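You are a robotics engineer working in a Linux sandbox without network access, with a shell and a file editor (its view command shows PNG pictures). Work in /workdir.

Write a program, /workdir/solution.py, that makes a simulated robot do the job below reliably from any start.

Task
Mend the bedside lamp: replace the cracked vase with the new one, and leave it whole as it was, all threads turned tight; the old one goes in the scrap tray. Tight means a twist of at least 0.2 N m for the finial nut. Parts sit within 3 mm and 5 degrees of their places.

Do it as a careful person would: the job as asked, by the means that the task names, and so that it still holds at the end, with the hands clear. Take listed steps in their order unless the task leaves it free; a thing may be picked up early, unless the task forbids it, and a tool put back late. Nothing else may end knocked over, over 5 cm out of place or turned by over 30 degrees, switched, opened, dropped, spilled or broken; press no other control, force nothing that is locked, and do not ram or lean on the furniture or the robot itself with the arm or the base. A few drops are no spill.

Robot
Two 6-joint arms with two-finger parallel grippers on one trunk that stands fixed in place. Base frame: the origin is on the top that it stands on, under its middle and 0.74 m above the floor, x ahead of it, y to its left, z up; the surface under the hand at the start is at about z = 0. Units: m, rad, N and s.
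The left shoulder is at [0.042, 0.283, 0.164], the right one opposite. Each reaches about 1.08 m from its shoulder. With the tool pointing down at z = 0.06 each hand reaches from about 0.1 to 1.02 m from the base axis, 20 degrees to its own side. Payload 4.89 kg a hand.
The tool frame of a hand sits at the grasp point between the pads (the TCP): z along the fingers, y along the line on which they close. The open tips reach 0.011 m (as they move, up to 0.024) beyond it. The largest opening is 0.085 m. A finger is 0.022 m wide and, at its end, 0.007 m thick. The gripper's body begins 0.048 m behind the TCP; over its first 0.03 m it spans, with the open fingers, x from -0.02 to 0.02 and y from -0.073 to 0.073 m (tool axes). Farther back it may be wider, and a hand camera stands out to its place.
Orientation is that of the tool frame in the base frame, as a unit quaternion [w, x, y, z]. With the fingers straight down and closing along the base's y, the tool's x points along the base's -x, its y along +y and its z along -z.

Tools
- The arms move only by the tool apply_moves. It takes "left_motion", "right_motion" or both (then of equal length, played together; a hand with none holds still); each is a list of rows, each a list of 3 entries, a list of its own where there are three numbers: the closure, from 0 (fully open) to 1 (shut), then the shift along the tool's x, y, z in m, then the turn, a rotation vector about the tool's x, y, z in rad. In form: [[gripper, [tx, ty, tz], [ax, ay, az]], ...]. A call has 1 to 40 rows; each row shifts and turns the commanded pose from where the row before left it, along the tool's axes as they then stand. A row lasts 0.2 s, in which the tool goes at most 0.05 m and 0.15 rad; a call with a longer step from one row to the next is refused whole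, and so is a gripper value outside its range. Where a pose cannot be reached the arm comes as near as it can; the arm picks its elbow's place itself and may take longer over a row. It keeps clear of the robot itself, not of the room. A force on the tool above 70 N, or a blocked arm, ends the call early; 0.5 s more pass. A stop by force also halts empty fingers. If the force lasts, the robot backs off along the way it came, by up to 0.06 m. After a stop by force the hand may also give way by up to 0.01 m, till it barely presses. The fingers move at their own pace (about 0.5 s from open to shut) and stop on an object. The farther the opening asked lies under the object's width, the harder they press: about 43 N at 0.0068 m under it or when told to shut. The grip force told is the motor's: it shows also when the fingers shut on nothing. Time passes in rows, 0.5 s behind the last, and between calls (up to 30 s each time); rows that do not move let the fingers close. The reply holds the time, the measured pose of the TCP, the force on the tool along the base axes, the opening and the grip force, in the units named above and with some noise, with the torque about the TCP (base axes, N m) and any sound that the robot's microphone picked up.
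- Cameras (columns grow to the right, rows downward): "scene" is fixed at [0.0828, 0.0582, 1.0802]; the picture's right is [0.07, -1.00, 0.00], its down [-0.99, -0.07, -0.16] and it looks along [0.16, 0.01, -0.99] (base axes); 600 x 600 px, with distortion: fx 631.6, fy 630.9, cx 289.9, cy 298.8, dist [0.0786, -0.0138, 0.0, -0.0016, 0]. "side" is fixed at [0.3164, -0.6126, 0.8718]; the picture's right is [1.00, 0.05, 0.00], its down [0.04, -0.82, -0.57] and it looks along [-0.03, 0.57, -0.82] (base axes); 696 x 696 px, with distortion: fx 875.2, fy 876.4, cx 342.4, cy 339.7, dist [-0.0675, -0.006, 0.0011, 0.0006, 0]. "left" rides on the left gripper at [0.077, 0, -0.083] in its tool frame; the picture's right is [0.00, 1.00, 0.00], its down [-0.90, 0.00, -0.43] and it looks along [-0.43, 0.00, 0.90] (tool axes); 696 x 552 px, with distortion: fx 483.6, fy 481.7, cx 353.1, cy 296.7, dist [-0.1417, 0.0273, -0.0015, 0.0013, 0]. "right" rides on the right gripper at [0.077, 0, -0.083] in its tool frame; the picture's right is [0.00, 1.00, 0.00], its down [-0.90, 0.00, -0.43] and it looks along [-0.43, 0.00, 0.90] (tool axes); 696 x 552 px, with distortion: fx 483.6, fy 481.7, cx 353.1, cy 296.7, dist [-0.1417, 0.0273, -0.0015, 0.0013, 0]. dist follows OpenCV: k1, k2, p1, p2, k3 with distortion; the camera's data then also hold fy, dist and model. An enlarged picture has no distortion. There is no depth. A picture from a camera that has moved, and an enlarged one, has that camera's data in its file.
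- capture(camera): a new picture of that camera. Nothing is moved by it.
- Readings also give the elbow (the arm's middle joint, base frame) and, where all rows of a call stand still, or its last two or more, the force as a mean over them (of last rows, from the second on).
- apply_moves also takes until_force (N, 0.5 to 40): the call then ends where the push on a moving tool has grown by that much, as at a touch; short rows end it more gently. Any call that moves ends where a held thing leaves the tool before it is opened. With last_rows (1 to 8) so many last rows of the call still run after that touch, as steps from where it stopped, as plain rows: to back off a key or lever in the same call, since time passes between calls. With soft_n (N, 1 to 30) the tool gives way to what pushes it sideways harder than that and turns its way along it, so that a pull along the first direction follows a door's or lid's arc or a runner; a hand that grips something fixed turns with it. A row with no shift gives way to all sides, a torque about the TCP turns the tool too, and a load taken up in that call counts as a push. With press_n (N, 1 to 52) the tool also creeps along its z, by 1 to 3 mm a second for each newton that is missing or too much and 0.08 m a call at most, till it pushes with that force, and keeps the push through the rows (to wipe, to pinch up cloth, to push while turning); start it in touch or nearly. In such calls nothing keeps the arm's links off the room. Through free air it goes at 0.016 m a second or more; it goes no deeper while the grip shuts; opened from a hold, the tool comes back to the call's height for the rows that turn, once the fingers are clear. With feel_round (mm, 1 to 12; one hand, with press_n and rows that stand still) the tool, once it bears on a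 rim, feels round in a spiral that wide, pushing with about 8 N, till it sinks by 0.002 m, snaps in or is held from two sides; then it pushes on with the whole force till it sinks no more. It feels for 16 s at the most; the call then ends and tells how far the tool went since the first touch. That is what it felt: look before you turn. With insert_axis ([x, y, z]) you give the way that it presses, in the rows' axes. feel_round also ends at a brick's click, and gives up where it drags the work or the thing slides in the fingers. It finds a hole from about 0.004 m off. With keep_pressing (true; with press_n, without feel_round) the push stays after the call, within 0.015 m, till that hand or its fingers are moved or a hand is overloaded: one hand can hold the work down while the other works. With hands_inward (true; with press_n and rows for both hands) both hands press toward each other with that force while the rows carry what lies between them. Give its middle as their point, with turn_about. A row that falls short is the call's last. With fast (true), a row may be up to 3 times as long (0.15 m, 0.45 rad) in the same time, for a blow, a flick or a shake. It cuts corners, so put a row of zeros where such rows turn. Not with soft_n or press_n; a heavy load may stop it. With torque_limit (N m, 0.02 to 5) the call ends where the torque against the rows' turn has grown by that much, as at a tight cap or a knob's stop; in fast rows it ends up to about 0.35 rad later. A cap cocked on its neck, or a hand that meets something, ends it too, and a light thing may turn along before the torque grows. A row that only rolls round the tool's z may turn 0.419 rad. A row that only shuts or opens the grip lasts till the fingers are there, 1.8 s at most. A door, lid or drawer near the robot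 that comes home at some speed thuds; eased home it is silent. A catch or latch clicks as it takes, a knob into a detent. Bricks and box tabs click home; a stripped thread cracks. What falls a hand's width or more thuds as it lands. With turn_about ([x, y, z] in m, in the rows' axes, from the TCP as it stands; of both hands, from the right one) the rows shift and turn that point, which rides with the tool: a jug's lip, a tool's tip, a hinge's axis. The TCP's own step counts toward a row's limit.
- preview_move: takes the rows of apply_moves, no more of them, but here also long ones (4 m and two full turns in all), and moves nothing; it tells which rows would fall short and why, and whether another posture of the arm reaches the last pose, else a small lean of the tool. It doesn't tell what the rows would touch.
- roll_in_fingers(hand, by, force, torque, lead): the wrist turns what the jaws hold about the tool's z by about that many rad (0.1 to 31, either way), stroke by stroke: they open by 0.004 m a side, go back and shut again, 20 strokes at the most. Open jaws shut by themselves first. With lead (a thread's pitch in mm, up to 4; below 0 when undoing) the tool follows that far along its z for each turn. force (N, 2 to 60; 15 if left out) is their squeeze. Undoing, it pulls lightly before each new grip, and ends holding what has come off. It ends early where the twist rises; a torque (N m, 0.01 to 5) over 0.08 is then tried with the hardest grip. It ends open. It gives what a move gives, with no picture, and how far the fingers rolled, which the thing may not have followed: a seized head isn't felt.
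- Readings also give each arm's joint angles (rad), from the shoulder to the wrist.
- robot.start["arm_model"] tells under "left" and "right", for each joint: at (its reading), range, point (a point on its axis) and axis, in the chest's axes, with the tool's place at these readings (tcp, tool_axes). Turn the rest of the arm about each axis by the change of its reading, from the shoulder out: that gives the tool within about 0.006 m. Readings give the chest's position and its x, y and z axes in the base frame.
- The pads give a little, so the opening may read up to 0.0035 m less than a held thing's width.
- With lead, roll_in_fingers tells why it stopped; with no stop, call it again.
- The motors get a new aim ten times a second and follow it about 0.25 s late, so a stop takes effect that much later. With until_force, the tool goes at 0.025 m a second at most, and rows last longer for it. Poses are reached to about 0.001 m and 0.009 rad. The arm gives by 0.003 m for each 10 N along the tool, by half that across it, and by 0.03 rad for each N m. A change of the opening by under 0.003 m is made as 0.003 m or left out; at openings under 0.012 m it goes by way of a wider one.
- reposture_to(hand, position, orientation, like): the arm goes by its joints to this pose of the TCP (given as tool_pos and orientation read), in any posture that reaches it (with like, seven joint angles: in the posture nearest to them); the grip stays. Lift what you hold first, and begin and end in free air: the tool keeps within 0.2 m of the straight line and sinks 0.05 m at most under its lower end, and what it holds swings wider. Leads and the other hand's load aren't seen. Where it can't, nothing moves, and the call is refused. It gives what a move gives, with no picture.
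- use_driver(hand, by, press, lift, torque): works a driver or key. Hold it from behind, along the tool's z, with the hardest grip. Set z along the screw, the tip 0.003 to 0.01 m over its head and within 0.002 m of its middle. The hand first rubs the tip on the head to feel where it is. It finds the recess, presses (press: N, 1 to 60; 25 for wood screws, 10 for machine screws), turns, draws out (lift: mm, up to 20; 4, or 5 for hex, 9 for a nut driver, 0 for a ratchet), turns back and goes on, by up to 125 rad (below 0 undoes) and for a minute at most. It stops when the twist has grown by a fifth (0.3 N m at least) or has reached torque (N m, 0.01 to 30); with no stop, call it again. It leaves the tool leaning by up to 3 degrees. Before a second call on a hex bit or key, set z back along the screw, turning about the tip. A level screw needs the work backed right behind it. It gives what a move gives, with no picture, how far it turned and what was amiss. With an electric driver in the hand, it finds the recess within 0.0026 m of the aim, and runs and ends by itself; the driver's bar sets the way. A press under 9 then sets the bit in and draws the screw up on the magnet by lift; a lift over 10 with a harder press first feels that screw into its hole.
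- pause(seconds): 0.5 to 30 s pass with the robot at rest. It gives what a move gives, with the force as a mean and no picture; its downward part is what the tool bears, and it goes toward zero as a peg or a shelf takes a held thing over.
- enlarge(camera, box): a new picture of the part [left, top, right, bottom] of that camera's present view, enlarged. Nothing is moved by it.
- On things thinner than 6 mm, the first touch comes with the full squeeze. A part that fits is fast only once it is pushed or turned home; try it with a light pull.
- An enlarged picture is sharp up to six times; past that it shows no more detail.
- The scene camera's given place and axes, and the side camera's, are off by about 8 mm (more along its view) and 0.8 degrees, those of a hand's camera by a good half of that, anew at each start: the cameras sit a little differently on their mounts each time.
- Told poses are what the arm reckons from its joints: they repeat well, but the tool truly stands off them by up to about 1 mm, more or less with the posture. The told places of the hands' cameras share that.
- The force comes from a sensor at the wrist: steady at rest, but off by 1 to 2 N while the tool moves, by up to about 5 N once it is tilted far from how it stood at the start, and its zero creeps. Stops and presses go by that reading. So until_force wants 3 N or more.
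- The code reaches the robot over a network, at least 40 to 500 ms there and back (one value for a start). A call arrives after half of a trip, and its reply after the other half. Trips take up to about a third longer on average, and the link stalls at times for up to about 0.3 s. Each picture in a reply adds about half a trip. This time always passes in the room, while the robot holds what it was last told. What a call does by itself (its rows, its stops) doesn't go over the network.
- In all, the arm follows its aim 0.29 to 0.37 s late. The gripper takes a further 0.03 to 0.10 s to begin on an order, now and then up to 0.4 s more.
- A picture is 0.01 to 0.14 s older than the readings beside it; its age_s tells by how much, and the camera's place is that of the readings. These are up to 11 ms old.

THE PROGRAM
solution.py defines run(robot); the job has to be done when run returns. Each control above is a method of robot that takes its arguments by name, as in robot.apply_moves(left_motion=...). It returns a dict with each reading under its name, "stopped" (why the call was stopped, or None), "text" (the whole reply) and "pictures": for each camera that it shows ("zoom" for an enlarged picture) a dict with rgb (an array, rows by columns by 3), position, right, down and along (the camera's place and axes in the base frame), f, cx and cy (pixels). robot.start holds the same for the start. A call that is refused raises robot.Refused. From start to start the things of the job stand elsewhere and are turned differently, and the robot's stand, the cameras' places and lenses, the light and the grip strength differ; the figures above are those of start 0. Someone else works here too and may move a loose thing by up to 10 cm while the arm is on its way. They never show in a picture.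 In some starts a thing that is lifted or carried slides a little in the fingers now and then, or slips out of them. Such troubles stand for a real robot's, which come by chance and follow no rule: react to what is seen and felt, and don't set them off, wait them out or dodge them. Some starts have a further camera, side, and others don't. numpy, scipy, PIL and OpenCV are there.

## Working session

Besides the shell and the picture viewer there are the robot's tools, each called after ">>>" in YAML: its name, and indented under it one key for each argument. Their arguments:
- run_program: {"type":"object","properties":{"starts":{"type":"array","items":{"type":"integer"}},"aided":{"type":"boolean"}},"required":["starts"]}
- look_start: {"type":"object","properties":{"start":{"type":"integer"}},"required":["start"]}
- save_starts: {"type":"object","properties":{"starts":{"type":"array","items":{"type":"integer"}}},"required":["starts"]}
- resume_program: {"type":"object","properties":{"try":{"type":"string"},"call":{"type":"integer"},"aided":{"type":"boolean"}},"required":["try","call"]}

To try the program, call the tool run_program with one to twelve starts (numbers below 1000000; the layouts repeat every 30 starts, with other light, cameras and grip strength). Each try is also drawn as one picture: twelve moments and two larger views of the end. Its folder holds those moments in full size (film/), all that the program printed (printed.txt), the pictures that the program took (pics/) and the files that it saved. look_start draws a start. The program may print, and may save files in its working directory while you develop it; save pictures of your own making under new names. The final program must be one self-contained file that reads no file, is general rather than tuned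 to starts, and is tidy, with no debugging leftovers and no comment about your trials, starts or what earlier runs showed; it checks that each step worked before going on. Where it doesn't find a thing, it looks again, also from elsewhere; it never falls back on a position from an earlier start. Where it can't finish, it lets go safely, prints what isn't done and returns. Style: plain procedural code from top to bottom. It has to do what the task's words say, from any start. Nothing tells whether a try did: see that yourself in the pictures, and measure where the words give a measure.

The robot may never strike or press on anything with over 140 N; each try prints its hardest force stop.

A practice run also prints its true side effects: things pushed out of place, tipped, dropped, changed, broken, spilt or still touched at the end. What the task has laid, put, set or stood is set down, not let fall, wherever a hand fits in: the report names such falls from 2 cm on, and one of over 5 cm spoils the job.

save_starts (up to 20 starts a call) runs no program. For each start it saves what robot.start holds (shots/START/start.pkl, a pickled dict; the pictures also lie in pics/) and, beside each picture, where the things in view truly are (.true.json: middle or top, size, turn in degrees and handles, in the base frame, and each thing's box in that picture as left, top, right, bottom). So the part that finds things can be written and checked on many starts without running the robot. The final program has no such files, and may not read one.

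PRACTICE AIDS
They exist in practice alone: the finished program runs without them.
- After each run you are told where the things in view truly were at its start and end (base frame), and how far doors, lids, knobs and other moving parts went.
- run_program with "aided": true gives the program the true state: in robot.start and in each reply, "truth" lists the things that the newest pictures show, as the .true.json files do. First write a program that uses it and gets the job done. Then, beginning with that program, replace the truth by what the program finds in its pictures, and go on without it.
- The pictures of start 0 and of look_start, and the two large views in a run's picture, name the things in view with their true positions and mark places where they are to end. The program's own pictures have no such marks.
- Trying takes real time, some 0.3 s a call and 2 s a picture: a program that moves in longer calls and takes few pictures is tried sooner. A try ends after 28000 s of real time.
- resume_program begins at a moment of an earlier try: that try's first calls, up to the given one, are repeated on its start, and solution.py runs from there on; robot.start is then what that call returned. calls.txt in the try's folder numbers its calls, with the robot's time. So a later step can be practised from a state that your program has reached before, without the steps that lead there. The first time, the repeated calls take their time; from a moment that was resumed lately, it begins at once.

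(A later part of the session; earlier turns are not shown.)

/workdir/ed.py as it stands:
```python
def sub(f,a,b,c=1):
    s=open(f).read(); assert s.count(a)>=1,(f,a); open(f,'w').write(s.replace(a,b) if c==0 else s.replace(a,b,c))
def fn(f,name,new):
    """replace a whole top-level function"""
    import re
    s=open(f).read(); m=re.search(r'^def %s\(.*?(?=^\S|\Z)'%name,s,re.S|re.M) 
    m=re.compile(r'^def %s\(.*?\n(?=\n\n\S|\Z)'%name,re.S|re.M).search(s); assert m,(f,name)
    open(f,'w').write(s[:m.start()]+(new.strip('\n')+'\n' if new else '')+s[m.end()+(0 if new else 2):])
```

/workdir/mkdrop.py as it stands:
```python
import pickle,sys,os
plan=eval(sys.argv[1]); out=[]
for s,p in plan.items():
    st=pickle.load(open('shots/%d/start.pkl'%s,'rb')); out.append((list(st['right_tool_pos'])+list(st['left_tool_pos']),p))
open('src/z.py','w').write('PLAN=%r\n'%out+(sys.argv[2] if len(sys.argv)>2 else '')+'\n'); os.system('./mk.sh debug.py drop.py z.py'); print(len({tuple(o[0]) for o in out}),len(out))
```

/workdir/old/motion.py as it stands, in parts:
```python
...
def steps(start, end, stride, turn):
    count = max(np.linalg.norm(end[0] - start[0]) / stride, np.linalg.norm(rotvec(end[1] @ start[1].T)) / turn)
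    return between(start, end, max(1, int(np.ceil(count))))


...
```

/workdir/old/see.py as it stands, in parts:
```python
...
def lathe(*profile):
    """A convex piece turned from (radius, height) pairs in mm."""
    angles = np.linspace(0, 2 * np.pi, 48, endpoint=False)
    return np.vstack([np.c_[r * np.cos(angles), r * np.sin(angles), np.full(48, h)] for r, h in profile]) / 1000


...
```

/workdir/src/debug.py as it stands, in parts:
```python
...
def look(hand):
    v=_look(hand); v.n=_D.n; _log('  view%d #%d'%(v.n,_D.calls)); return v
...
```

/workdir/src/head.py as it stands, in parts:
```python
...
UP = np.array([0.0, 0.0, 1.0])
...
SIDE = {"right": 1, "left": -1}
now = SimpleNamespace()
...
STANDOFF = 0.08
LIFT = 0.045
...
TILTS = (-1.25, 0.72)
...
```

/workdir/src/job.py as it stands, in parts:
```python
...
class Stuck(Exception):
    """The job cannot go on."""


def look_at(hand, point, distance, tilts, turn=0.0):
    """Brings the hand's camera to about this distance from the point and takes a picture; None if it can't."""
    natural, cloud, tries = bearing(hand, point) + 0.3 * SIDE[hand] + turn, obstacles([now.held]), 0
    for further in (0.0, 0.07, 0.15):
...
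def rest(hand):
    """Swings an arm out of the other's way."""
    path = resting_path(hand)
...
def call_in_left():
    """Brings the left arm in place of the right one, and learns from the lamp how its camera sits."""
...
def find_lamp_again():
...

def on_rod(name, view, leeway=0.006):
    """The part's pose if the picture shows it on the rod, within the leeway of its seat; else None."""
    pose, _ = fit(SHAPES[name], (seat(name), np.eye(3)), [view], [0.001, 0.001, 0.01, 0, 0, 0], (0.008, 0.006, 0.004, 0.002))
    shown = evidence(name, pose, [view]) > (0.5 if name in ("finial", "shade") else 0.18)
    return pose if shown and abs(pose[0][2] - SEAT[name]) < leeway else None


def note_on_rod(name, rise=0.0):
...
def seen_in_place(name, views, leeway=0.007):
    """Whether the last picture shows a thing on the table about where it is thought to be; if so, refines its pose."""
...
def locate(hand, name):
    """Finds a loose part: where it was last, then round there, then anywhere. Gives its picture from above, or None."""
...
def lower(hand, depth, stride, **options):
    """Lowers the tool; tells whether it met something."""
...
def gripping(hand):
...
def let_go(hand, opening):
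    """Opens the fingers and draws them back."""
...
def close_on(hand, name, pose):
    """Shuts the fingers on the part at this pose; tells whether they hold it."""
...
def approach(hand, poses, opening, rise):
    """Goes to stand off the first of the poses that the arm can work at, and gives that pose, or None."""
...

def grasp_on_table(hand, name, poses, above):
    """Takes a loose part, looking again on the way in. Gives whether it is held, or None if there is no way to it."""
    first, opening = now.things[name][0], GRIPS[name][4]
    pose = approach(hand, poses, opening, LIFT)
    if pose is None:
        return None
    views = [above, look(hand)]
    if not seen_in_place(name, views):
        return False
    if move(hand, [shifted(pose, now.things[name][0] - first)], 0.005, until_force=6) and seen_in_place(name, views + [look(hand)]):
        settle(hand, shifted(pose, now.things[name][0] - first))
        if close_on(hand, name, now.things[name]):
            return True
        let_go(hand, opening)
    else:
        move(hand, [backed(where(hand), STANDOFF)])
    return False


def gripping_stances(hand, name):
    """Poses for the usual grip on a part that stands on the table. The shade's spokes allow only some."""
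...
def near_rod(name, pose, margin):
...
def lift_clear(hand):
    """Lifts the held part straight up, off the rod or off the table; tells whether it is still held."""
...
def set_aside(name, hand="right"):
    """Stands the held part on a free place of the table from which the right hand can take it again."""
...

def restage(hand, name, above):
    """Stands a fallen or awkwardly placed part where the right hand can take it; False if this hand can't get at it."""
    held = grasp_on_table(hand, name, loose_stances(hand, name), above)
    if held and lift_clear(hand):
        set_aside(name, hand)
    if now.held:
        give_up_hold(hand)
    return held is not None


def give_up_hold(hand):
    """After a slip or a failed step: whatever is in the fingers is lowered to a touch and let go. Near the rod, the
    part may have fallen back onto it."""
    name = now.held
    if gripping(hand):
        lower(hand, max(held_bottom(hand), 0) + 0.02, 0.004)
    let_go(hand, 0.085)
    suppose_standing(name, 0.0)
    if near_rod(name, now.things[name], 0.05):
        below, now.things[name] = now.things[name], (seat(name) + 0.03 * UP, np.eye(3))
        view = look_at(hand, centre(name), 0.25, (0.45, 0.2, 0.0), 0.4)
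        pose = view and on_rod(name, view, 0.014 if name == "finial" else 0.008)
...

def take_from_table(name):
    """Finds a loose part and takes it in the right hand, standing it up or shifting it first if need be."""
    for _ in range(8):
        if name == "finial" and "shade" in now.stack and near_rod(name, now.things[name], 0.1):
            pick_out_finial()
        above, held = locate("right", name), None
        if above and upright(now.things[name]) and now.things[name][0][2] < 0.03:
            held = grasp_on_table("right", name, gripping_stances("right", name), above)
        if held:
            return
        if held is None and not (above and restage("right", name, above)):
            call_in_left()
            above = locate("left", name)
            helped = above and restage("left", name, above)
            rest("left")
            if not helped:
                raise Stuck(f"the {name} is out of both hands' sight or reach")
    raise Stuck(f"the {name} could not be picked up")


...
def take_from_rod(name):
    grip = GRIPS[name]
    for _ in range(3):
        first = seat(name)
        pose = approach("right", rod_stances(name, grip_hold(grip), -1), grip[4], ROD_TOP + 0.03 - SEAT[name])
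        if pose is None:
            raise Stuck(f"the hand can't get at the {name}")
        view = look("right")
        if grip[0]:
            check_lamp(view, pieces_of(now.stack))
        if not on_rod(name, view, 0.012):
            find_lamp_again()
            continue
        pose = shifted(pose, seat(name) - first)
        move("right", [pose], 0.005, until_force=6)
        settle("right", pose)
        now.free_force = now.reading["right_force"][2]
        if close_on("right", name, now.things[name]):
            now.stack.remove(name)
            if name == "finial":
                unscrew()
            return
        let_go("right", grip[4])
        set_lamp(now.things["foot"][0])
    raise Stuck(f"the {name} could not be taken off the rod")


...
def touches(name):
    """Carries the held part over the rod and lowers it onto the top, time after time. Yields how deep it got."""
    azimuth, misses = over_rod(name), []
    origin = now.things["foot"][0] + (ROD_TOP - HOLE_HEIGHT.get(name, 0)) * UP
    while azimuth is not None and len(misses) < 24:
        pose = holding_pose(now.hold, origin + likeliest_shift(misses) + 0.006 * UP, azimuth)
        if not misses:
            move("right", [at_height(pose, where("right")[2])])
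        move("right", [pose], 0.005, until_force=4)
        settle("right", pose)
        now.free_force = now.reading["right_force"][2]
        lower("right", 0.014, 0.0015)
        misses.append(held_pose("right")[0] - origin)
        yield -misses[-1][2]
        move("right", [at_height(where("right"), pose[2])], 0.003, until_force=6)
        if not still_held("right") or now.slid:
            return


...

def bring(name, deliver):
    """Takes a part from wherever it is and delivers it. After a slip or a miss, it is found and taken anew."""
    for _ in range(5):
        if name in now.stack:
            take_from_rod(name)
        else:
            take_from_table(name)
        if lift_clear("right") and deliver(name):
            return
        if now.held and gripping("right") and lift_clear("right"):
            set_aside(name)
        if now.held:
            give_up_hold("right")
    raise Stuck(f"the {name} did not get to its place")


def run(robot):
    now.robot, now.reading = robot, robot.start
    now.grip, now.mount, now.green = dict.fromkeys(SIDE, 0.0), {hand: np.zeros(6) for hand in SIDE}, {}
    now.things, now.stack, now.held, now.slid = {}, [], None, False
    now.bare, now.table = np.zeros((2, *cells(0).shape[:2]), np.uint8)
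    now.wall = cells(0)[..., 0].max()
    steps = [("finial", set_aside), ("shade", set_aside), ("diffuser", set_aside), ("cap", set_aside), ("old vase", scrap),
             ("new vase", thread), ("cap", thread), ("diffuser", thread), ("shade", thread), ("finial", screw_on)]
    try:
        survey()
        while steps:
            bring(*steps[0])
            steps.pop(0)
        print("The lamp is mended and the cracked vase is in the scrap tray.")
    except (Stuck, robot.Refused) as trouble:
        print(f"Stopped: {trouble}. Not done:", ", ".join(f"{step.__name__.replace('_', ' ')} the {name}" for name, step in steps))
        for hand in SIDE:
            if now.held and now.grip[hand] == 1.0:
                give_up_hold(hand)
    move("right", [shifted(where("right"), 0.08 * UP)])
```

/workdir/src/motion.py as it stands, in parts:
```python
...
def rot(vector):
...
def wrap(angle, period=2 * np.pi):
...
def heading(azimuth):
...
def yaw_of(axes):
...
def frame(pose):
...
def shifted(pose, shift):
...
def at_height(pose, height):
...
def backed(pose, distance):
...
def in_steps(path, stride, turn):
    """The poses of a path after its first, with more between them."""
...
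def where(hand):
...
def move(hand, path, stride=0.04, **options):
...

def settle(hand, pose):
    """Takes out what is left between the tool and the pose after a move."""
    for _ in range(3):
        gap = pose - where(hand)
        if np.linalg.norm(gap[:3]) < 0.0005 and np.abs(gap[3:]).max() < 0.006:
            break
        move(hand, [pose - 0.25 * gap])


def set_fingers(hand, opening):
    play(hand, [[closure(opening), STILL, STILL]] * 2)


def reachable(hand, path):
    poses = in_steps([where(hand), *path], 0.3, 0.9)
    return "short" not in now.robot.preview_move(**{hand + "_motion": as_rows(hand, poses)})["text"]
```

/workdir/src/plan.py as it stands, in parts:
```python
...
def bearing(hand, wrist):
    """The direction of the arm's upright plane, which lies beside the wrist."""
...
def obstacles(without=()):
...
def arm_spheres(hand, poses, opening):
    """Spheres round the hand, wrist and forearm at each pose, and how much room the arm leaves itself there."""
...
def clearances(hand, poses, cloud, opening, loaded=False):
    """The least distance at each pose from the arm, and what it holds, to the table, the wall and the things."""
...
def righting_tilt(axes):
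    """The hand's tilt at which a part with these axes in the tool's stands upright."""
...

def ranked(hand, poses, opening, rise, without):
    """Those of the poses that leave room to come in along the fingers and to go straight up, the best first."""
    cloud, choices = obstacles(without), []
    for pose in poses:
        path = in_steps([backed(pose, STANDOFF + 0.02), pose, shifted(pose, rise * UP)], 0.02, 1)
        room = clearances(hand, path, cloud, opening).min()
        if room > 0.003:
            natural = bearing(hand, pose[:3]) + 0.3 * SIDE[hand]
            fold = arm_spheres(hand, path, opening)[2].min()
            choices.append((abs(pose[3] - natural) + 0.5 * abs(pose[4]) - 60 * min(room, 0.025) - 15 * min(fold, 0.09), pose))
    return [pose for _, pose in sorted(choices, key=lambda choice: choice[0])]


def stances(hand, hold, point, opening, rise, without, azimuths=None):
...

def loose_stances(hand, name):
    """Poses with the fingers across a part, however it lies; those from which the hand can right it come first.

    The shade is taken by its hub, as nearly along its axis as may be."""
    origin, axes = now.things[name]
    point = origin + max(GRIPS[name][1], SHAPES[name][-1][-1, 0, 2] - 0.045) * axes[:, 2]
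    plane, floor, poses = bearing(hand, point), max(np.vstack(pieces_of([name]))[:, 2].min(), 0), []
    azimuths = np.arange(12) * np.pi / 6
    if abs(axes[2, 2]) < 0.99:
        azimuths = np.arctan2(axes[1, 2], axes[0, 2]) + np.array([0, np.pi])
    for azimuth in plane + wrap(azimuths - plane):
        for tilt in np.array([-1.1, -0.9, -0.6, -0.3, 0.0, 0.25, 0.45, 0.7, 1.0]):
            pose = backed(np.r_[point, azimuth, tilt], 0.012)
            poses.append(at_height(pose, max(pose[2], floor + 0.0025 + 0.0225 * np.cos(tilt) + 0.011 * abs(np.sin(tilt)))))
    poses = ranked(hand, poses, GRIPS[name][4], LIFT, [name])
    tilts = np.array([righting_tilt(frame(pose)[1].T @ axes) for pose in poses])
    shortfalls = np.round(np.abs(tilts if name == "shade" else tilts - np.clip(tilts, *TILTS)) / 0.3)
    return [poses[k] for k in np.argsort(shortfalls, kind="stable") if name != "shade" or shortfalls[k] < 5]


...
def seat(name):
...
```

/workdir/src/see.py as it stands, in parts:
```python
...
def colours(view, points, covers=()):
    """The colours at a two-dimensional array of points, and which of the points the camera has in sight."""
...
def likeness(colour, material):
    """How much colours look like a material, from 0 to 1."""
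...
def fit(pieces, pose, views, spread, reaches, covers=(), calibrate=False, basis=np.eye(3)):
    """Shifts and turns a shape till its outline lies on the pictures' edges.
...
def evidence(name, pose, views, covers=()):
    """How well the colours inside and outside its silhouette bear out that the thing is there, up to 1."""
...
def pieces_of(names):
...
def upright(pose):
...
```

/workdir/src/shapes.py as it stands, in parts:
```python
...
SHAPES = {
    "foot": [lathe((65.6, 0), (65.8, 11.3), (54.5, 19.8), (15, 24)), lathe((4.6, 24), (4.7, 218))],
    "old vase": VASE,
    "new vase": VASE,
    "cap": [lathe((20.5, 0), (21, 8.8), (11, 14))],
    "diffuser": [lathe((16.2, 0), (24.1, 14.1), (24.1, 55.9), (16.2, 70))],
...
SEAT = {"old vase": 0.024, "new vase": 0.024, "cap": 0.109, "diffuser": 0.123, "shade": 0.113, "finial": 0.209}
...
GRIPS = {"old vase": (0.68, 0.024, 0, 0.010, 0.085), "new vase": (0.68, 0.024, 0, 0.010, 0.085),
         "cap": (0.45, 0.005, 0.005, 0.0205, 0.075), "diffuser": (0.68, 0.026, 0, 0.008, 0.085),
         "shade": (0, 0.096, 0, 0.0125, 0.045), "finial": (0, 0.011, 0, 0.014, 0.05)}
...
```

>>> run_program:
  starts: [10,11,12,13,14,15,16,17,18,19]
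  aided: true

```text
start 10: the program ran to its end; ended at 227 s after 134 calls; force stops 0; side effects: none; picture: runs/019_start10/film.png
truly, at the start (base frame, m): new vase middle [0.278, 0.301, 0.043], turned 132.0 degrees; opal diffuser middle [0.325, 0.1, 0.158], turned -90.0 degrees; pleated bedside shade middle [0.325, 0.1, 0.161], turned -90.0 degrees; finial nut middle [0.325, 0.1, 0.224], turned -90.0 degrees; cracked vase middle [0.325, 0.1, 0.067], turned -90.0 degrees; old scrap top [0.327, -0.165, 0.004], turned -63.0 degrees; leaflet middle [0.603, 0.048, 0.133], turned -85.0 degrees
truly, at the end (base frame, m): new vase middle [0.278, 0.301, 0.043], turned 132.0 degrees; opal diffuser middle [0.325, 0.1, 0.158], turned -90.0 degrees; pleated bedside shade middle [0.325, 0.1, 0.161], turned -90.0 degrees; finial nut middle [0.284, 0.175, 0.015], turned 36.0 degrees; cracked vase middle [0.325, 0.1, 0.067], turned -90.0 degrees; old scrap top [0.327, -0.165, 0.004], turned -63.0 degrees
Stopped: the finial is out of both hands' sight or reach
cpu 10 heard:thud@134 DROP:finial@134 set_aside-no:finial@134 give_up_hold:finial@134 on_rod-no:finial@141 pick_out_finial:()@141 call_in_left:()@185 restage:('finial',)@214

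start 11: the program ran to its end; ended at 368 s after 196 calls; force stops 0; side effects: none; picture: runs/019_start11/film.png
truly, at the start (base frame, m): new vase middle [0.081, 0.197, 0.043], turned 154.0 degrees; brass vase cap middle [0.275, 0.1, 0.116], turned -90.0 degrees; opal diffuser middle [0.275, 0.1, 0.158], turned -90.0 degrees; pleated bedside shade middle [0.275, 0.1, 0.161], turned -90.0 degrees; finial nut middle [0.275, 0.1, 0.224], turned -90.0 degrees; cracked vase middle [0.275, 0.1, 0.067], turned -90.0 degrees; old scrap top [0.395, -0.23, 0.004], turned -88.0 degrees; leaflet middle [0.562, 0.097, 0.133], turned -82.0 degrees
truly, at the end (base frame, m): new vase middle [0.081, 0.197, 0.043], turned 154.0 degrees; brass vase cap middle [0.275, 0.1, 0.116], turned -90.0 degrees; opal diffuser middle [0.275, 0.1, 0.158], turned -91.0 degrees; pleated bedside shade middle [0.276, 0.1, 0.161], turned -79.0 degrees; finial nut middle [0.35, -0.064, 0.014], turned -16.0 degrees; cracked vase middle [0.275, 0.1, 0.067], turned -90.0 degrees; old scrap top [0.437, -0.01, 0.004], turned 13.0 degrees; scrap tray middle [0.437, -0.01, 0.015], turned 13.0 degrees; weighted lamp foot middle [0.275, 0.1, 0.109], turned -90.0 degrees; leaflet middle [0.585, 0.117, 0.133], turned -77.0 degrees
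Stopped: the finial could not be picked up
cpu 26 heard:thud@144 DROP:finial@144 set_aside-no:finial@144 give_up_hold:finial@144 on_rod-no:finial@152 pick_out_finial:()@152 restage:('finial',)@169 moved:finial@188 moved:tray@188 moved:tray@189 moved:leaflet@195 set_aside-no:finial@199 give_up_hold:finial@199 moved:finial@202 restage:('finial',)@211 restage:('finial',)@235 restage:('finial',)@259 restage:('finial',)@282 restage:('finial',)@305 res

start 12: the program ran to its end; ended at 206 s after 132 calls; force stops 0; side effects: none; picture: runs/019_start12/film.png
truly, at the start (base frame, m): new vase middle [0.178, 0.27, 0.043], turned -169.0 degrees; opal diffuser middle [0.325, 0.05, 0.158], turned -90.0 degrees; pleated bedside shade middle [0.325, 0.05, 0.161], turned -90.0 degrees; finial nut middle [0.325, 0.05, 0.224], turned -90.0 degrees; old scrap top [0.327, -0.291, 0.004], turned -116.0 degrees; leaflet middle [0.565, 0.012, 0.133], turned -82.0 degrees
truly, at the end (base frame, m): new vase middle [0.178, 0.27, 0.043], turned -169.0 degrees; opal diffuser middle [0.325, 0.051, 0.158], turned -91.0 degrees; pleated bedside shade middle [0.325, 0.05, 0.161], turned -85.0 degrees; finial nut middle [0.38, -0.119, 0.015], turned 160.0 degrees; cracked vase middle [0.325, 0.05, 0.067], turned -90.0 degrees; old scrap top [0.327, -0.291, 0.004], turned -116.0 degrees; leaflet middle [0.565, 0.012, 0.133], turned -82.0 degrees; weighted lamp foot middle [0.325, 0.05, 0.109], turned -90.0 degrees; scrap tray middle [0.327, -0.291, 0.015], turned -116.0 degrees
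Stopped: RECOVERED
cpu 8 DROP:finial@133 set_aside-no:finial@133 give_up_hold:finial@133 on_rod-no:finial@140 pick_out_finial:()@140 moved:shade@156 slid:finial@157 moved:finial@170 seen_in_place-no:finial@171 set_aside-no:finial@171

start 13: the program ran to its end; ended at 167 s after 100 calls; force stops 0; side effects: none; picture: runs/019_start13/film.png
truly, at the start (base frame, m): new vase middle [0.26, 0.239, 0.043], turned 126.0 degrees; opal diffuser middle [0.275, 0.1, 0.158], turned -90.0 degrees; pleated bedside shade middle [0.275, 0.1, 0.161], turned -90.0 degrees; finial nut middle [0.275, 0.1, 0.224], turned -90.0 degrees; cracked vase middle [0.275, 0.1, 0.067], turned -90.0 degrees; old scrap top [0.39, -0.225, 0.004], turned -95.0 degrees; leaflet middle [0.535, 0.126, 0.133], turned -76.0 degrees; scrap tray middle [0.39, -0.225, 0.015], turned -95.0 degrees
truly, at the end (base frame, m): new vase middle [0.26, 0.239, 0.043], turned 126.0 degrees; opal diffuser middle [0.275, 0.1, 0.158], turned -90.0 degrees; pleated bedside shade middle [0.275, 0.1, 0.161], turned -90.0 degrees; finial nut middle [0.12, 0.182, 0.015], turned -141.0 degrees; cracked vase middle [0.275, 0.1, 0.067], turned -90.0 degrees; old scrap top [0.39, -0.225, 0.004], turned -95.0 degrees; weighted lamp foot middle [0.275, 0.1, 0.109], turned -90.0 degrees; leaflet middle [0.535, 0.126, 0.133], turned -76.0 degrees
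Stopped: RECOVERED
cpu 5 DROP:finial@123 give_up_hold:finial@123 moved:finial@164

start 14: the program ran to its end; ended at 262 s after 147 calls; force stops 0; side effects: none; picture: runs/019_start14/film.png
truly, at the start (base frame, m): new vase middle [0.178, 0.206, 0.043], turned -145.0 degrees; opal diffuser middle [0.275, 0.05, 0.158], turned -90.0 degrees; pleated bedside shade middle [0.275, 0.05, 0.161], turned -90.0 degrees; finial nut middle [0.275, 0.05, 0.224], turned -90.0 degrees; cracked vase middle [0.275, 0.05, 0.067], turned -90.0 degrees; old scrap top [0.315, -0.182, 0.004], turned -123.0 degrees; leaflet middle [0.565, 0.016, 0.133], turned -98.0 degrees; scrap tray middle [0.315, -0.182, 0.015], turned -123.0 degrees
truly, at the end (base frame, m): new vase middle [0.178, 0.206, 0.043], turned -145.0 degrees; brass vase cap middle [0.275, 0.05, 0.116], turned -90.0 degrees; opal diffuser middle [0.275, 0.051, 0.158], turned -94.0 degrees; pleated bedside shade middle [0.48, -0.359, 0.048], turned 151.0 degrees; finial nut middle [0.12, 0.02, 0.015], turned -152.0 degrees; cracked vase middle [0.275, 0.05, 0.067], turned -90.0 degrees; old scrap top [0.315, -0.182, 0.004], turned -123.0 degrees; scrap tray middle [0.315, -0.182, 0.015], turned -123.0 degrees; leaflet middle [0.565, 0.016, 0.133], turned -98.0 degrees
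Stopped: RECOVERED
cpu 36 heard:thud@164 DROP:shade@164 set_aside-no:shade@164 give_up_hold:shade@164 on_rod-no:shade@170 restage:('shade',)@181

start 15: the program ran to its end; ended at 280 s after 153 calls; force stops 0; side effects: none; picture: runs/019_start15/film.png
truly, at the start (base frame, m): new vase middle [0.248, 0.228, 0.043], turned 86.0 degrees; brass vase cap middle [0.275, 0.1, 0.116], turned -90.0 degrees; opal diffuser middle [0.275, 0.1, 0.158], turned -90.0 degrees; pleated bedside shade middle [0.275, 0.1, 0.161], turned -90.0 degrees; finial nut middle [0.275, 0.1, 0.224], turned -90.0 degrees; cracked vase middle [0.275, 0.1, 0.067], turned -90.0 degrees; old scrap top [0.255, -0.164, 0.004], turned -60.0 degrees; leaflet middle [0.564, 0.109, 0.133], turned -85.0 degrees
truly, at the end (base frame, m): new vase middle [0.248, 0.228, 0.043], turned 86.0 degrees; brass vase cap middle [0.275, 0.1, 0.116], turned -90.0 degrees; opal diffuser middle [0.275, 0.1, 0.158], turned -90.0 degrees; pleated bedside shade middle [0.522, -0.279, 0.048], turned 133.0 degrees; finial nut middle [0.119, 0.181, 0.015], turned -122.0 degrees; cracked vase middle [0.275, 0.101, 0.067], turned -90.0 degrees; old scrap top [0.255, -0.164, 0.004], turned -60.0 degrees; scrap tray middle [0.255, -0.164, 0.015], turned -60.0 degrees; leaflet middle [0.564, 0.109, 0.133], turned -85.0 degrees
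Stopped: RECOVERED
cpu 42 DROP:shade@171 set_aside-no:shade@171 give_up_hold:shade@171 on_rod-no:shade@177 restage:('shade',)@190 slid:shade@221 slid:shade@227

start 16: the program ran to its end; ended at 183 s after 109 calls; force stops 0; side effects: none; picture: runs/019_start16/film.png
truly, at the start (base frame, m): new vase middle [0.141, 0.214, 0.043], turned 99.0 degrees; opal diffuser middle [0.275, 0.1, 0.158], turned -90.0 degrees; pleated bedside shade middle [0.275, 0.1, 0.161], turned -90.0 degrees; finial nut middle [0.275, 0.1, 0.224], turned -90.0 degrees; cracked vase middle [0.275, 0.1, 0.067], turned -90.0 degrees; old scrap top [0.288, -0.148, 0.004], turned -87.0 degrees; leaflet middle [0.491, 0.021, 0.133], turned -88.0 degrees; weighted lamp foot middle [0.275, 0.1, 0.109], turned -90.0 degrees; scrap tray middle [0.288, -0.148, 0.015], turned -87.0 degrees
truly, at the end (base frame, m): new vase middle [0.141, 0.214, 0.043], turned 99.0 degrees; opal diffuser middle [0.275, 0.1, 0.158], turned -90.0 degrees; pleated bedside shade middle [0.275, 0.1, 0.161], turned -90.0 degrees; finial nut middle [0.127, 0.176, 0.011], turned -178.0 degrees; cracked vase middle [0.275, 0.1, 0.067], turned -90.0 degrees; old scrap top [0.288, -0.148, 0.004], turned -87.0 degrees
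Stopped: the finial is out of both hands' sight or reach
cpu 10 heard:thud@125 DROP:finial@125 set_aside-no:finial@125 give_up_hold:finial@125 pick_out_finial:()@128 restage:('finial',)@141 call_in_left:()@141 restage:('finial',)@170

start 17: the program ran to its end; ended at 241 s after 152 calls; force stops 0; side effects: none; picture: runs/019_start17/film.png
truly, at the start (base frame, m): new vase middle [0.255, 0.227, 0.043], turned -142.0 degrees; brass vase cap middle [0.275, 0.1, 0.116], turned -90.0 degrees; opal diffuser middle [0.275, 0.1, 0.158], turned -90.0 degrees; pleated bedside shade middle [0.275, 0.1, 0.161], turned -90.0 degrees; finial nut middle [0.275, 0.1, 0.224], turned -90.0 degrees; cracked vase middle [0.275, 0.1, 0.067], turned -90.0 degrees; old scrap top [0.353, -0.204, 0.004], turned -94.0 degrees; leaflet middle [0.528, 0.148, 0.133], turned -90.0 degrees
truly, at the end (base frame, m): new vase middle [0.255, 0.227, 0.043], turned -142.0 degrees; brass vase cap middle [0.275, 0.1, 0.116], turned -90.0 degrees; opal diffuser middle [0.275, 0.1, 0.158], turned -90.0 degrees; pleated bedside shade middle [0.54, -0.2, 0.048], turned 175.0 degrees; finial nut middle [0.12, 0.18, 0.015], turned -124.0 degrees; cracked vase middle [0.275, 0.1, 0.067], turned -90.0 degrees; old scrap top [0.353, -0.204, 0.004], turned -94.0 degrees; scrap tray middle [0.353, -0.204, 0.015], turned -94.0 degrees; leaflet middle [0.529, 0.148, 0.133], turned -89.0 degrees
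Stopped: RECOVERED
cpu 41 heard:thud@151 DROP:shade@151 set_aside-no:shade@151 give_up_hold:shade@151 restage:('shade',)@169

start 18: the program ran to its end; ended at 236 s after 135 calls; force stops 3, the hardest at 78 N; side effects: none; picture: runs/019_start18/film.png
truly, at the start (base frame, m): new vase middle [0.176, 0.193, 0.043], turned -137.0 degrees; opal diffuser middle [0.325, 0.1, 0.158], turned -90.0 degrees; pleated bedside shade middle [0.325, 0.1, 0.161], turned -90.0 degrees; finial nut middle [0.325, 0.1, 0.224], turned -90.0 degrees; cracked vase middle [0.325, 0.1, 0.067], turned -90.0 degrees; old scrap top [0.367, -0.214, 0.004], turned -56.0 degrees; leaflet middle [0.568, 0.128, 0.133], turned -101.0 degrees; scrap tray middle [0.367, -0.214, 0.015], turned -56.0 degrees; weighted lamp foot middle [0.325, 0.1, 0.109], turned -90.0 degrees
truly, at the end (base frame, m): new vase middle [0.176, 0.193, 0.043], turned -137.0 degrees; opal diffuser middle [0.325, 0.1, 0.158], turned -94.0 degrees; pleated bedside shade middle [0.33, 0.107, 0.165], turned -119.0 degrees; finial nut middle [0.199, -0.02, 0.015], turned -154.0 degrees; cracked vase middle [0.325, 0.1, 0.067], turned -93.0 degrees; old scrap top [0.367, -0.214, 0.004], turned -56.0 degrees; weighted lamp foot middle [0.325, 0.1, 0.109], turned -90.0 degrees; leaflet middle [0.568, 0.128, 0.133], turned -101.0 degrees
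Stopped: the shade could not be taken off the rod
cpu 6 DROP:shade@174 set_aside-no:shade@174 give_up_hold:shade@174 moved:shade@229

start 19: the program ran to its end; ended at 168 s after 103 calls; force stops 0; side effects: none; picture: runs/019_start19/film.png
truly, at the start (base frame, m): new vase middle [0.394, 0.014, 0.043], turned 61.0 degrees; brass vase cap middle [0.275, 0.0, 0.116], turned -90.0 degrees; opal diffuser middle [0.275, 0.0, 0.158], turned -90.0 degrees; pleated bedside shade middle [0.275, 0.0, 0.161], turned -90.0 degrees; finial nut middle [0.275, 0.0, 0.224], turned -90.0 degrees; cracked vase middle [0.275, 0.0, 0.067], turned -90.0 degrees; old scrap top [0.409, -0.284, 0.004], turned -94.0 degrees; leaflet middle [0.565, 0.065, 0.133], turned -90.0 degrees; weighted lamp foot middle [0.275, 0.0, 0.109], turned -90.0 degrees
truly, at the end (base frame, m): new vase middle [0.394, 0.014, 0.043], turned 61.0 degrees; brass vase cap middle [0.275, 0.0, 0.116], turned -90.0 degrees; opal diffuser middle [0.275, 0.0, 0.158], turned -90.0 degrees; pleated bedside shade middle [0.275, 0.0, 0.161], turned -90.0 degrees; finial nut middle [0.26, 0.18, 0.015], turned -156.0 degrees; cracked vase middle [0.275, 0.0, 0.067], turned -90.0 degrees; old scrap top [0.409, -0.284, 0.004], turned -94.0 degrees; weighted lamp foot middle [0.275, 0.0, 0.109], turned -90.0 degrees; leaflet middle [0.565, 0.065, 0.133], turned -90.0 degrees
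Stopped: RECOVERED
cpu 6 DROP:finial@122 set_aside-no:finial@122 give_up_hold:finial@122 moved:finial@165
```

```bash
cd /workdir && g(){ awk '/!! DROP/{f=1} f' runs/019_start$1/log.txt | grep -v "route\|refit" | cut -c1-$2; }; g 11 150 | sed -n '8,52p'; echo; g 18 150 | sed -n '6,22p'; echo; g 16 140 | grep -v "#[0-9]* [rl]" | sed -n '5,16p'
```

```text
 152.1     rod finial ev 0.32 match 0.62 dz 1.3
 152.1   on_rod finial view11 -> None
 152.1  > take_from_table finial
 152.1   > pick_out_finial 
 155.3      #84 r [0.2889, 0.1416, 0.2931, 1.2384, -0.4016] F[0.4, -0.1, 0.1] T-0.02 w0.0848 
 155.3      view12 #85
 155.3   > locate right finial
 158.2      #87 r [0.2991, 0.0341, 0.2298, 1.7818, 0.005] F[0.0, 0.4, -1.1] T0.01 w0.0848 
 158.2      view13 #88
 158.2    recognise finial (view13) -> None
 158.2    inspect right finial -> None err [-89.9, 210.9, 2.0] tilt 90
 161.3      #90 r [0.2833, 0.0862, 0.3597, 2.076, -0.2964] F[0.2, -0.2, -0.5] T-0.01 w0.0848 
 161.3      view14 #91
 161.3    recognise finial (view14) -> ([0.3678, -0.1455, 0.0135],ax[0.92, 0.39, 0.0])
 165.7      #93 r [0.4052, -0.121, 0.162, 0.6986, -0.3049] F[-0.2, -0.6, -0.6] T0.02 w0.0848 
 165.7      view15 #94
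 165.7    recognise finial (view15) -> ([0.3676, -0.146, 0.0135],ax[0.94, 0.34, 0.0])
 169.1      #96 r [0.3593, -0.1813, 0.1263, 1.0913, 0.3492] F[-0.2, 0.4, -1.3] T-0.04 w0.0848 
 169.1      view16 #97
 169.1    recognise finial (view15,view16) -> ([0.367, -0.145, 0.0135],ax[0.97, 0.25, 0.0])
 169.1    inspect right finial -> view15 err [0.6, -1.0, 0.5] tilt 90
 169.1   locate  -> view15 err [0.6, -1.0, 0.5] tilt 90
 169.1   > restage right finial view15
 173.5      #99 r [0.4043, -0.1344, 0.1044, 0.2869, -0.2989] F[0.0, -0.1, -0.4] T0.02 w0.0499 
 173.5      view17 #100
 173.5    seen_in_place finial (view15,view17) -> True err [1.2, -0.8, 0.5] tilt 90
 178.2      #101 r [0.3816, -0.1404, 0.0282, 0.2868, -0.2969] F[0.5, -0.7, -0.2] T0.01 w0.0499 
 178.2      view18 #102
 178.2    seen_in_place finial (view15,view17,view18) -> True err [0.7, -1.0, 0.5] tilt 90
 179.8      #103 r [0.3815, -0.1403, 0.0273, 0.287, -0.2969] F[0.6, -0.7, -0.2] T0.01 w0.0499 
 181.0      #104 r [0.3812, -0.1413, 0.0274, 0.2881, -0.3042] F[0.1, -0.2, -0.1] T0.02 w0.0499 
 182.1      #105 r [0.3815, -0.1402, 0.0273, 0.2881, -0.3042] F[0.4, -0.3, -0.3] T0.0 w0.0499 
 188.2      #106 r [0.382, -0.1398, 0.0299, 0.2824, -0.3004] F[1.7, 0.2, 7.0] T0.06 w0.0294 
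 188.2    !! MOVED finial [0.381, -0.14, 0.013] -> [0.385, -0.138, 0.013] tilt 90
 188.2    !! MOVED tray [0.395, -0.231, 0.004] -> [0.409, -0.222, 0.004] tilt None
 189.6      #107 r [0.381, -0.1397, 0.0457, 0.2808, -0.3009] F[0.0, -0.2, -4.8] T0.02 w0.0294 
 189.6    !! MOVED tray [0.409, -0.222, 0.004] -> [0.408, -0.222, 0.018] tilt None
 190.9      #108 r [0.3809, -0.1401, 0.075, 0.2812, -0.2992] F[0.4, -0.4, -4.1] T0.0 w0.0294 
 190.9    !! MOVED tray [0.408, -0.222, 0.018] -> [0.408, -0.222, 0.048] tilt None
 190.9      view19 #109
 190.9    still_held right -> True err [-2.6, -2.7, -0.4] tilt 90
 190.9    > set_aside finial right
 195.6       #111 r [0.3618, -0.071, 0.0725, 1.7838, 0.7136] F[-0.9, -0.2, -5.7] T-0.07 w0.0294 
 195.6     !! MOVED tray [0.408, -0.222, 0.048] -> [0.441, -0.029, 0.06] tilt None
 195.6     !! MOVED leaflet [0.562, 0.097, 0.133] -> [0.583, 0.117, 0.133] tilt 0

 180.1     #100 r [0.3246, 0.0227, 0.3223, 1.5639, 0.4478] F[-0.4, 0.7, -2.4] T0.0 w0.0850 
 180.1     view15 #101
 180.1     rod shade ev 0.51 match 0.17 dz 7.9
 180.1   on_rod shade view15 -> ([0.3254, 0.0996, 0.1209],ax[0.0, 0.0, 1.0])
 180.1  > take_from_rod shade
 182.6     #103 r [0.3249, 0.0995, 0.3007, 1.5708, 0.0] F[-0.1, -0.3, -0.3] T0.01 w0.0452 
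 182.6     view16 #104
 182.6     rod shade ev 0.61 match 0.19 dz 1.2
 182.6   on_rod shade view16 -> ([0.3256, 0.0997, 0.1142],ax[0.0, 0.0, 1.0])
 186.8     #105 r [0.3253, 0.0996, 0.2396, 1.5708, 0.0028] F[0.4, 0.5, 0.8] T0.02 w0.0456 STOP[stopped in row 15 (right hand): the force on the tool c
 187.9     #106 r [0.3257, 0.0997, 0.2383, 1.5736, 0.0127] F[-1.4, -5.0, 26.4] T0.03 w0.0476 
 189.7     #107 r [0.3269, 0.0997, 0.2375, 1.5722, 0.0141] F[-1.3, -7.8, 53.7] T0.05 w0.0491 
 191.0     #108 r [0.3263, 0.0995, 0.2391, 1.5708, 0.0198] F[-2.8, -1.4, 5.2] T-0.02 w0.0456 STOP[stopped in row 1 (right hand): the force on the tool
 193.1     #109 r [0.3265, 0.1005, 0.2469, 1.5708, 0.0198] F[-4.1, -0.2, 21.8] T0.0 w0.0000 stops so far: 1, the hardest at 77 N
 195.4     #110 r [0.3265, 0.1004, 0.2474, 1.5708, 0.0198] F[0.0, 0.1, -0.4] T0.01 w0.0449 stops so far: 1, the hardest at 77 N
 197.2     #112 r [0.3272, 0.0982, 0.3167, 1.5708, 0.0113] F[-0.3, 0.1, -0.9] T-0.01 w0.0449 stops so far: 1, the hardest at 77 N
 198.7     #114 r [0.3255, 0.0997, 0.3016, 1.5708, 0.0042] F[0.1, -0.1, 0.3] T0.01 w0.0449 stops so far: 1, the hardest at 77 N

 128.0   > pick_out_finial 
 131.3      view11 #80
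 131.3   > locate right finial
 133.3      view12 #83
 133.3    recognise finial (view12) -> ([0.1169, 0.1771, 0.0217],ax[0.73, -0.13, -0.67])
 136.2      view13 #86
 136.2    recognise finial (view13) -> ([0.1224, 0.1773, 0.0],ax[0.0, 0.0, 1.0])
 141.3      view14 #89
 141.3    recognise finial (view13,view14) -> ([0.117, 0.1808, 0.0217],ax[0.67, -0.32, -0.67])
 141.3    inspect right finial -> view13 err [0.1, -0.0, 0.7] tilt 124
 141.3   locate  -> view13 err [0.1, -0.0, 0.7] tilt 124
 141.3   > restage right finial view13
```

```bash
cd /workdir && python3 - <<'E'
import sys; sys.path.insert(0,'/workdir')
from ed import *
S='/workdir/src/see.py'; J='/workdir/src/job.py'; P='/workdir/src/plan.py'; M='/workdir/src/motion.py'
fn(M,'settle','''
def settle(hand, pose):
    """Takes out what is left between the tool and the pose after a move; tells whether nothing was in the way."""
    for _ in range(3):
        gap = pose - where(hand)
        if np.linalg.norm(gap[:3]) < 0.0005 and np.abs(gap[3:]).max() < 0.006:
            break
        if not move(hand, [pose - 0.25 * gap], 0.002, until_force=6):
            return False
    return True


def ease_to(hand, pose):
    """Goes slowly to a pose nearby; tells whether nothing was in the way."""
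    return move(hand, [pose], 0.005, until_force=6) and settle(hand, pose)
''')
sub(J,'''    """The job cannot go on."""
''','''    """The job cannot go on."""


class OutOfReach(Stuck):
    """Neither hand can see a loose part or get at it."""
''')
fn(J,'on_rod','''
def on_rod(name, view, leeway=0.006):
    """The part's pose if the picture shows it on the rod, within the leeway of its seat; else None."""
    pose, match = fit(SHAPES[name], (seat(name), np.eye(3)), [view], [0.001, 0.001, 0.01, 0, 0, 0], (0.008, 0.006, 0.004, 0.002))
    shown = min(evidence(name, pose, [view]), match) > (0.45 if name in ("finial", "shade") else 0.18)
    return pose if shown and abs(pose[0][2] - SEAT[name]) < leeway else None
''')
fn(J,'grasp_on_table','''
def grasp_loose(hand, name, poses, above):
    """Takes a loose part, looking again on the way in. Gives whether it is held, or None if there is no way to it."""
    first, opening = now.things[name][0], GRIPS[name][4]
    pose = approach(hand, poses, opening, LIFT)
    if pose is None:
        return None
    views = [above, look(hand)]
    if not seen_in_place(name, views):
        return False
    if (move(hand, [shifted(pose, now.things[name][0] - first)], 0.005, until_force=6)
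            and seen_in_place(name, views + [look(hand)]) and settle(hand, shifted(pose, now.things[name][0] - first))):
        if close_on(hand, name, now.things[name]):
            return True
        let_go(hand, opening)
    else:
        move(hand, [backed(where(hand), STANDOFF)])
    return False
''')
fn(J,'restage','''
def restage(hand, name, above):
    """Stands a part on a free place. Gives whether that went well, or None if this hand can't see it or get at it."""
    held = above and grasp_loose(hand, name, loose_stances(hand, name), above)
    done = held and lift_clear(hand) and set_aside(name, hand)
    if now.held:
        give_up_hold(hand)
    return done


def retrieve(name, above):
    """Restages a fallen or awkwardly placed part, with the left hand if the right one can't; tells whether it stands."""
    done = restage("right", name, above)
    if done is None:
        call_in_left()
        done = restage("left", name, locate("left", name))
        rest("left")
    if done is None:
        raise OutOfReach(f"the {name} is out of both hands' sight or reach")
    return done
''')
fn(J,'pick_out_finial','''
def finial_in_ring():
    """Looks whether the finial has dropped in between the diffuser and the shade's rim, and if so notes its pose."""
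    if "shade" not in now.stack or not near_rod("finial", now.things["finial"], 0.1):
        return False
    lamp, angles = now.things["foot"][0], np.radians(np.arange(0, 360, 2.0))
    patches = lamp + 0.031 * heading(angles)[:, None] + lathe((4, 196), (9, 196))[:, ::4].reshape(-1, 3)
    view = look_at("right", lamp + 0.2 * UP, 0.2, (-0.4,))
    brass = likeness(colours(view, patches)[0], "brass").mean(1) if view else 0 * angles
    if brass.max() < 0.7:
        return False
    outward = np.angle(np.exp(1j * angles) @ (brass > brass.max() - 0.2))
    axes = rot(outward * UP) @ rot([0, 0.6, 0])
    now.things["finial"] = lamp + 0.032 * heading(outward) + 0.194 * UP - 0.015 * axes[:, 2], axes
    return True


def take_from_ring(name):
    """Pinches the wedged finial with the fingers along the gap. It won't be straight enough in them for the rod."""
    lamp, outward = now.things["foot"][0], yaw_of(now.things[name][1])
    plane = bearing("right", lamp)
    pose = np.r_[lamp + 0.027 * heading(outward) + 0.213 * UP, plane + wrap(outward - plane, np.pi), 0]
    if approach("right", [pose], 0.036, LIFT) is None:
        raise Stuck(f"the hand can't get at the {name}")
    ease_to("right", backed(pose, 0.035))
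    lower("right", 0.035, 0.002)
    close_on("right", name, now.things[name])
    now.slid = True
''')
fn(J,'take_from_table','''
def take_from_table(name):
    """Finds a loose part and takes it in the right hand, standing it up or shifting it first if need be."""
    for _ in range(8):
        above, held = locate("right", name), None
        if above and upright(now.things[name]) and now.things[name][0][2] < 0.03:
            held = grasp_loose("right", name, gripping_stances("right", name), above)
        if held:
            return
        if held is None:
            retrieve(name, above)
    raise Stuck(f"the {name} could not be picked up")
''')
sub(J,'''        pose = shifted(pose, seat(name) - first)
        move("right", [pose], 0.005, until_force=6)
        settle("right", pose)
        now.free_force''','''        if not ease_to("right", shifted(pose, seat(name) - first)):
            move("right", [backed(where("right"), STANDOFF)])
            find_lamp_again()
            continue
        now.free_force''')
sub(J,'''        move("right", [pose], 0.005, until_force=4)
        settle("right", pose)
''','''        ease_to("right", pose)
''')
fn(J,'bring','''
def bring(name, deliver):
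    """Takes a part from wherever it is and delivers it. After a slip or a miss, it is found and taken anew."""
    for _ in range(6):
        if name in now.stack:
            take_from_rod(name)
        elif name == "finial" and finial_in_ring():
            take_from_ring(name)
        elif deliver is not set_aside:
            take_from_table(name)
        elif retrieve(name, locate("right", name)):
            return
        if now.held and lift_clear("right") and deliver(name):
            return
        if now.held and gripping("right") and lift_clear("right"):
            set_aside(name)
        if now.held:
            give_up_hold("right")
    raise Stuck(f"the {name} did not get to its place")


def work_through(steps):
    """Does the steps and strikes them off. A part that has fallen out of reach may be reached once more is cleared."""
    while steps:
        name, deliver = steps[0]
        try:
            bring(name, deliver)
        except OutOfReach:
            if deliver is not set_aside:
                raise
            if "shade" in now.stack:
                steps.insert(steps.index(("shade", thread)), steps[0])
        steps.pop(0)
''')
sub(J,'''        while steps:
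            bring(*steps[0])
            steps.pop(0)
        print''','''        work_through(steps)
        print''')
fn(P,'ranked','''
def ranked(hand, poses, opening, rise, without):
    """Those of the poses that leave room to come in along the fingers, to shut them and to go up, the best first."""
    cloud, choices = obstacles(without), []
    for pose in poses:
        path = in_steps([backed(pose, STANDOFF + 0.02), pose, shifted(pose, rise * UP)], 0.02, 1)
        room = clearances(hand, path, cloud, opening).min()
        if room > 0.003 and clearances(hand, pose[None], cloud, opening - 0.023)[0] > 0:
            natural = bearing(hand, pose[:3]) + 0.3 * SIDE[hand]
            fold = arm_spheres(hand, path, opening)[2].min()
            choices.append((abs(pose[3] - natural) + 0.5 * abs(pose[4]) - 60 * min(room, 0.025) - 15 * min(fold, 0.09), pose))
    return [pose for _, pose in sorted(choices, key=lambda choice: choice[0])]
''')
fn(P,'loose_stances','''
def shortfall(name, axes):
    """How far from upright a part with these axes in the tool's stays, however the hand leans to set it down.

    The shade is to be taken as nearly along its axis as may be."""
    tilt = righting_tilt(axes)
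    return np.hypot(tilt if name == "shade" else tilt - np.clip(tilt, *TILTS), 2 * axes[1, 2])


def loose_stances(hand, name):
    """Poses with the fingers across a part, however it lies; those from which the hand can right it come first."""
    origin, axes = now.things[name]
    point = origin + max(GRIPS[name][1], SHAPES[name][-1][-1, 0, 2] - 0.045) * axes[:, 2]
    plane, floor, poses = bearing(hand, point), max(np.vstack(pieces_of([name]))[:, 2].min(), 0), []
    any_way = name == "finial" or abs(axes[2, 2]) > 0.95
    azimuths = np.arctan2(axes[1, 2], axes[0, 2]) + np.arange(0, 12, 1 if any_way else 6) * np.pi / 6
    for azimuth in plane + wrap(azimuths - plane):
        for tilt in np.array([-1.1, -0.9, -0.6, -0.3, 0.0, 0.25, 0.45, 0.7, 1.0]):
            pose = backed(np.r_[point, azimuth, tilt], 0.012)
            lowest = floor + 0.0025 + 0.0225 * np.cos(tilt) + 0.011 * abs(np.sin(tilt))
            poses.append(at_height(pose, max(pose[2], lowest)))
    poses = ranked(hand, poses, GRIPS[name][4], LIFT, [name])
    grades = [round(shortfall(name, frame(pose)[1].T @ axes) / 0.3) for pose in poses]
    return [poses[k] for k in np.argsort(grades, kind="stable") if name != "shade" or grades[k] < 5]
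''')
D='/workdir/src/debug.py'
sub(D,'pick_out_finial','take_from_ring',0)
E
python3 mkdrop.py "{10:('finial',1,-.012),11:('finial',1,-.022),12:('finial',1,-.032),13:('cap',1,-.03),14:('diffuser',1,-.05),15:('old vase',1,-.05),16:('finial',1,-.06),17:('old vase',1,-.15),18:('shade',1,-.05),19:('cap',1,-.1)}" "$(cat src/stop.txt)"
```

```text
10 10
```

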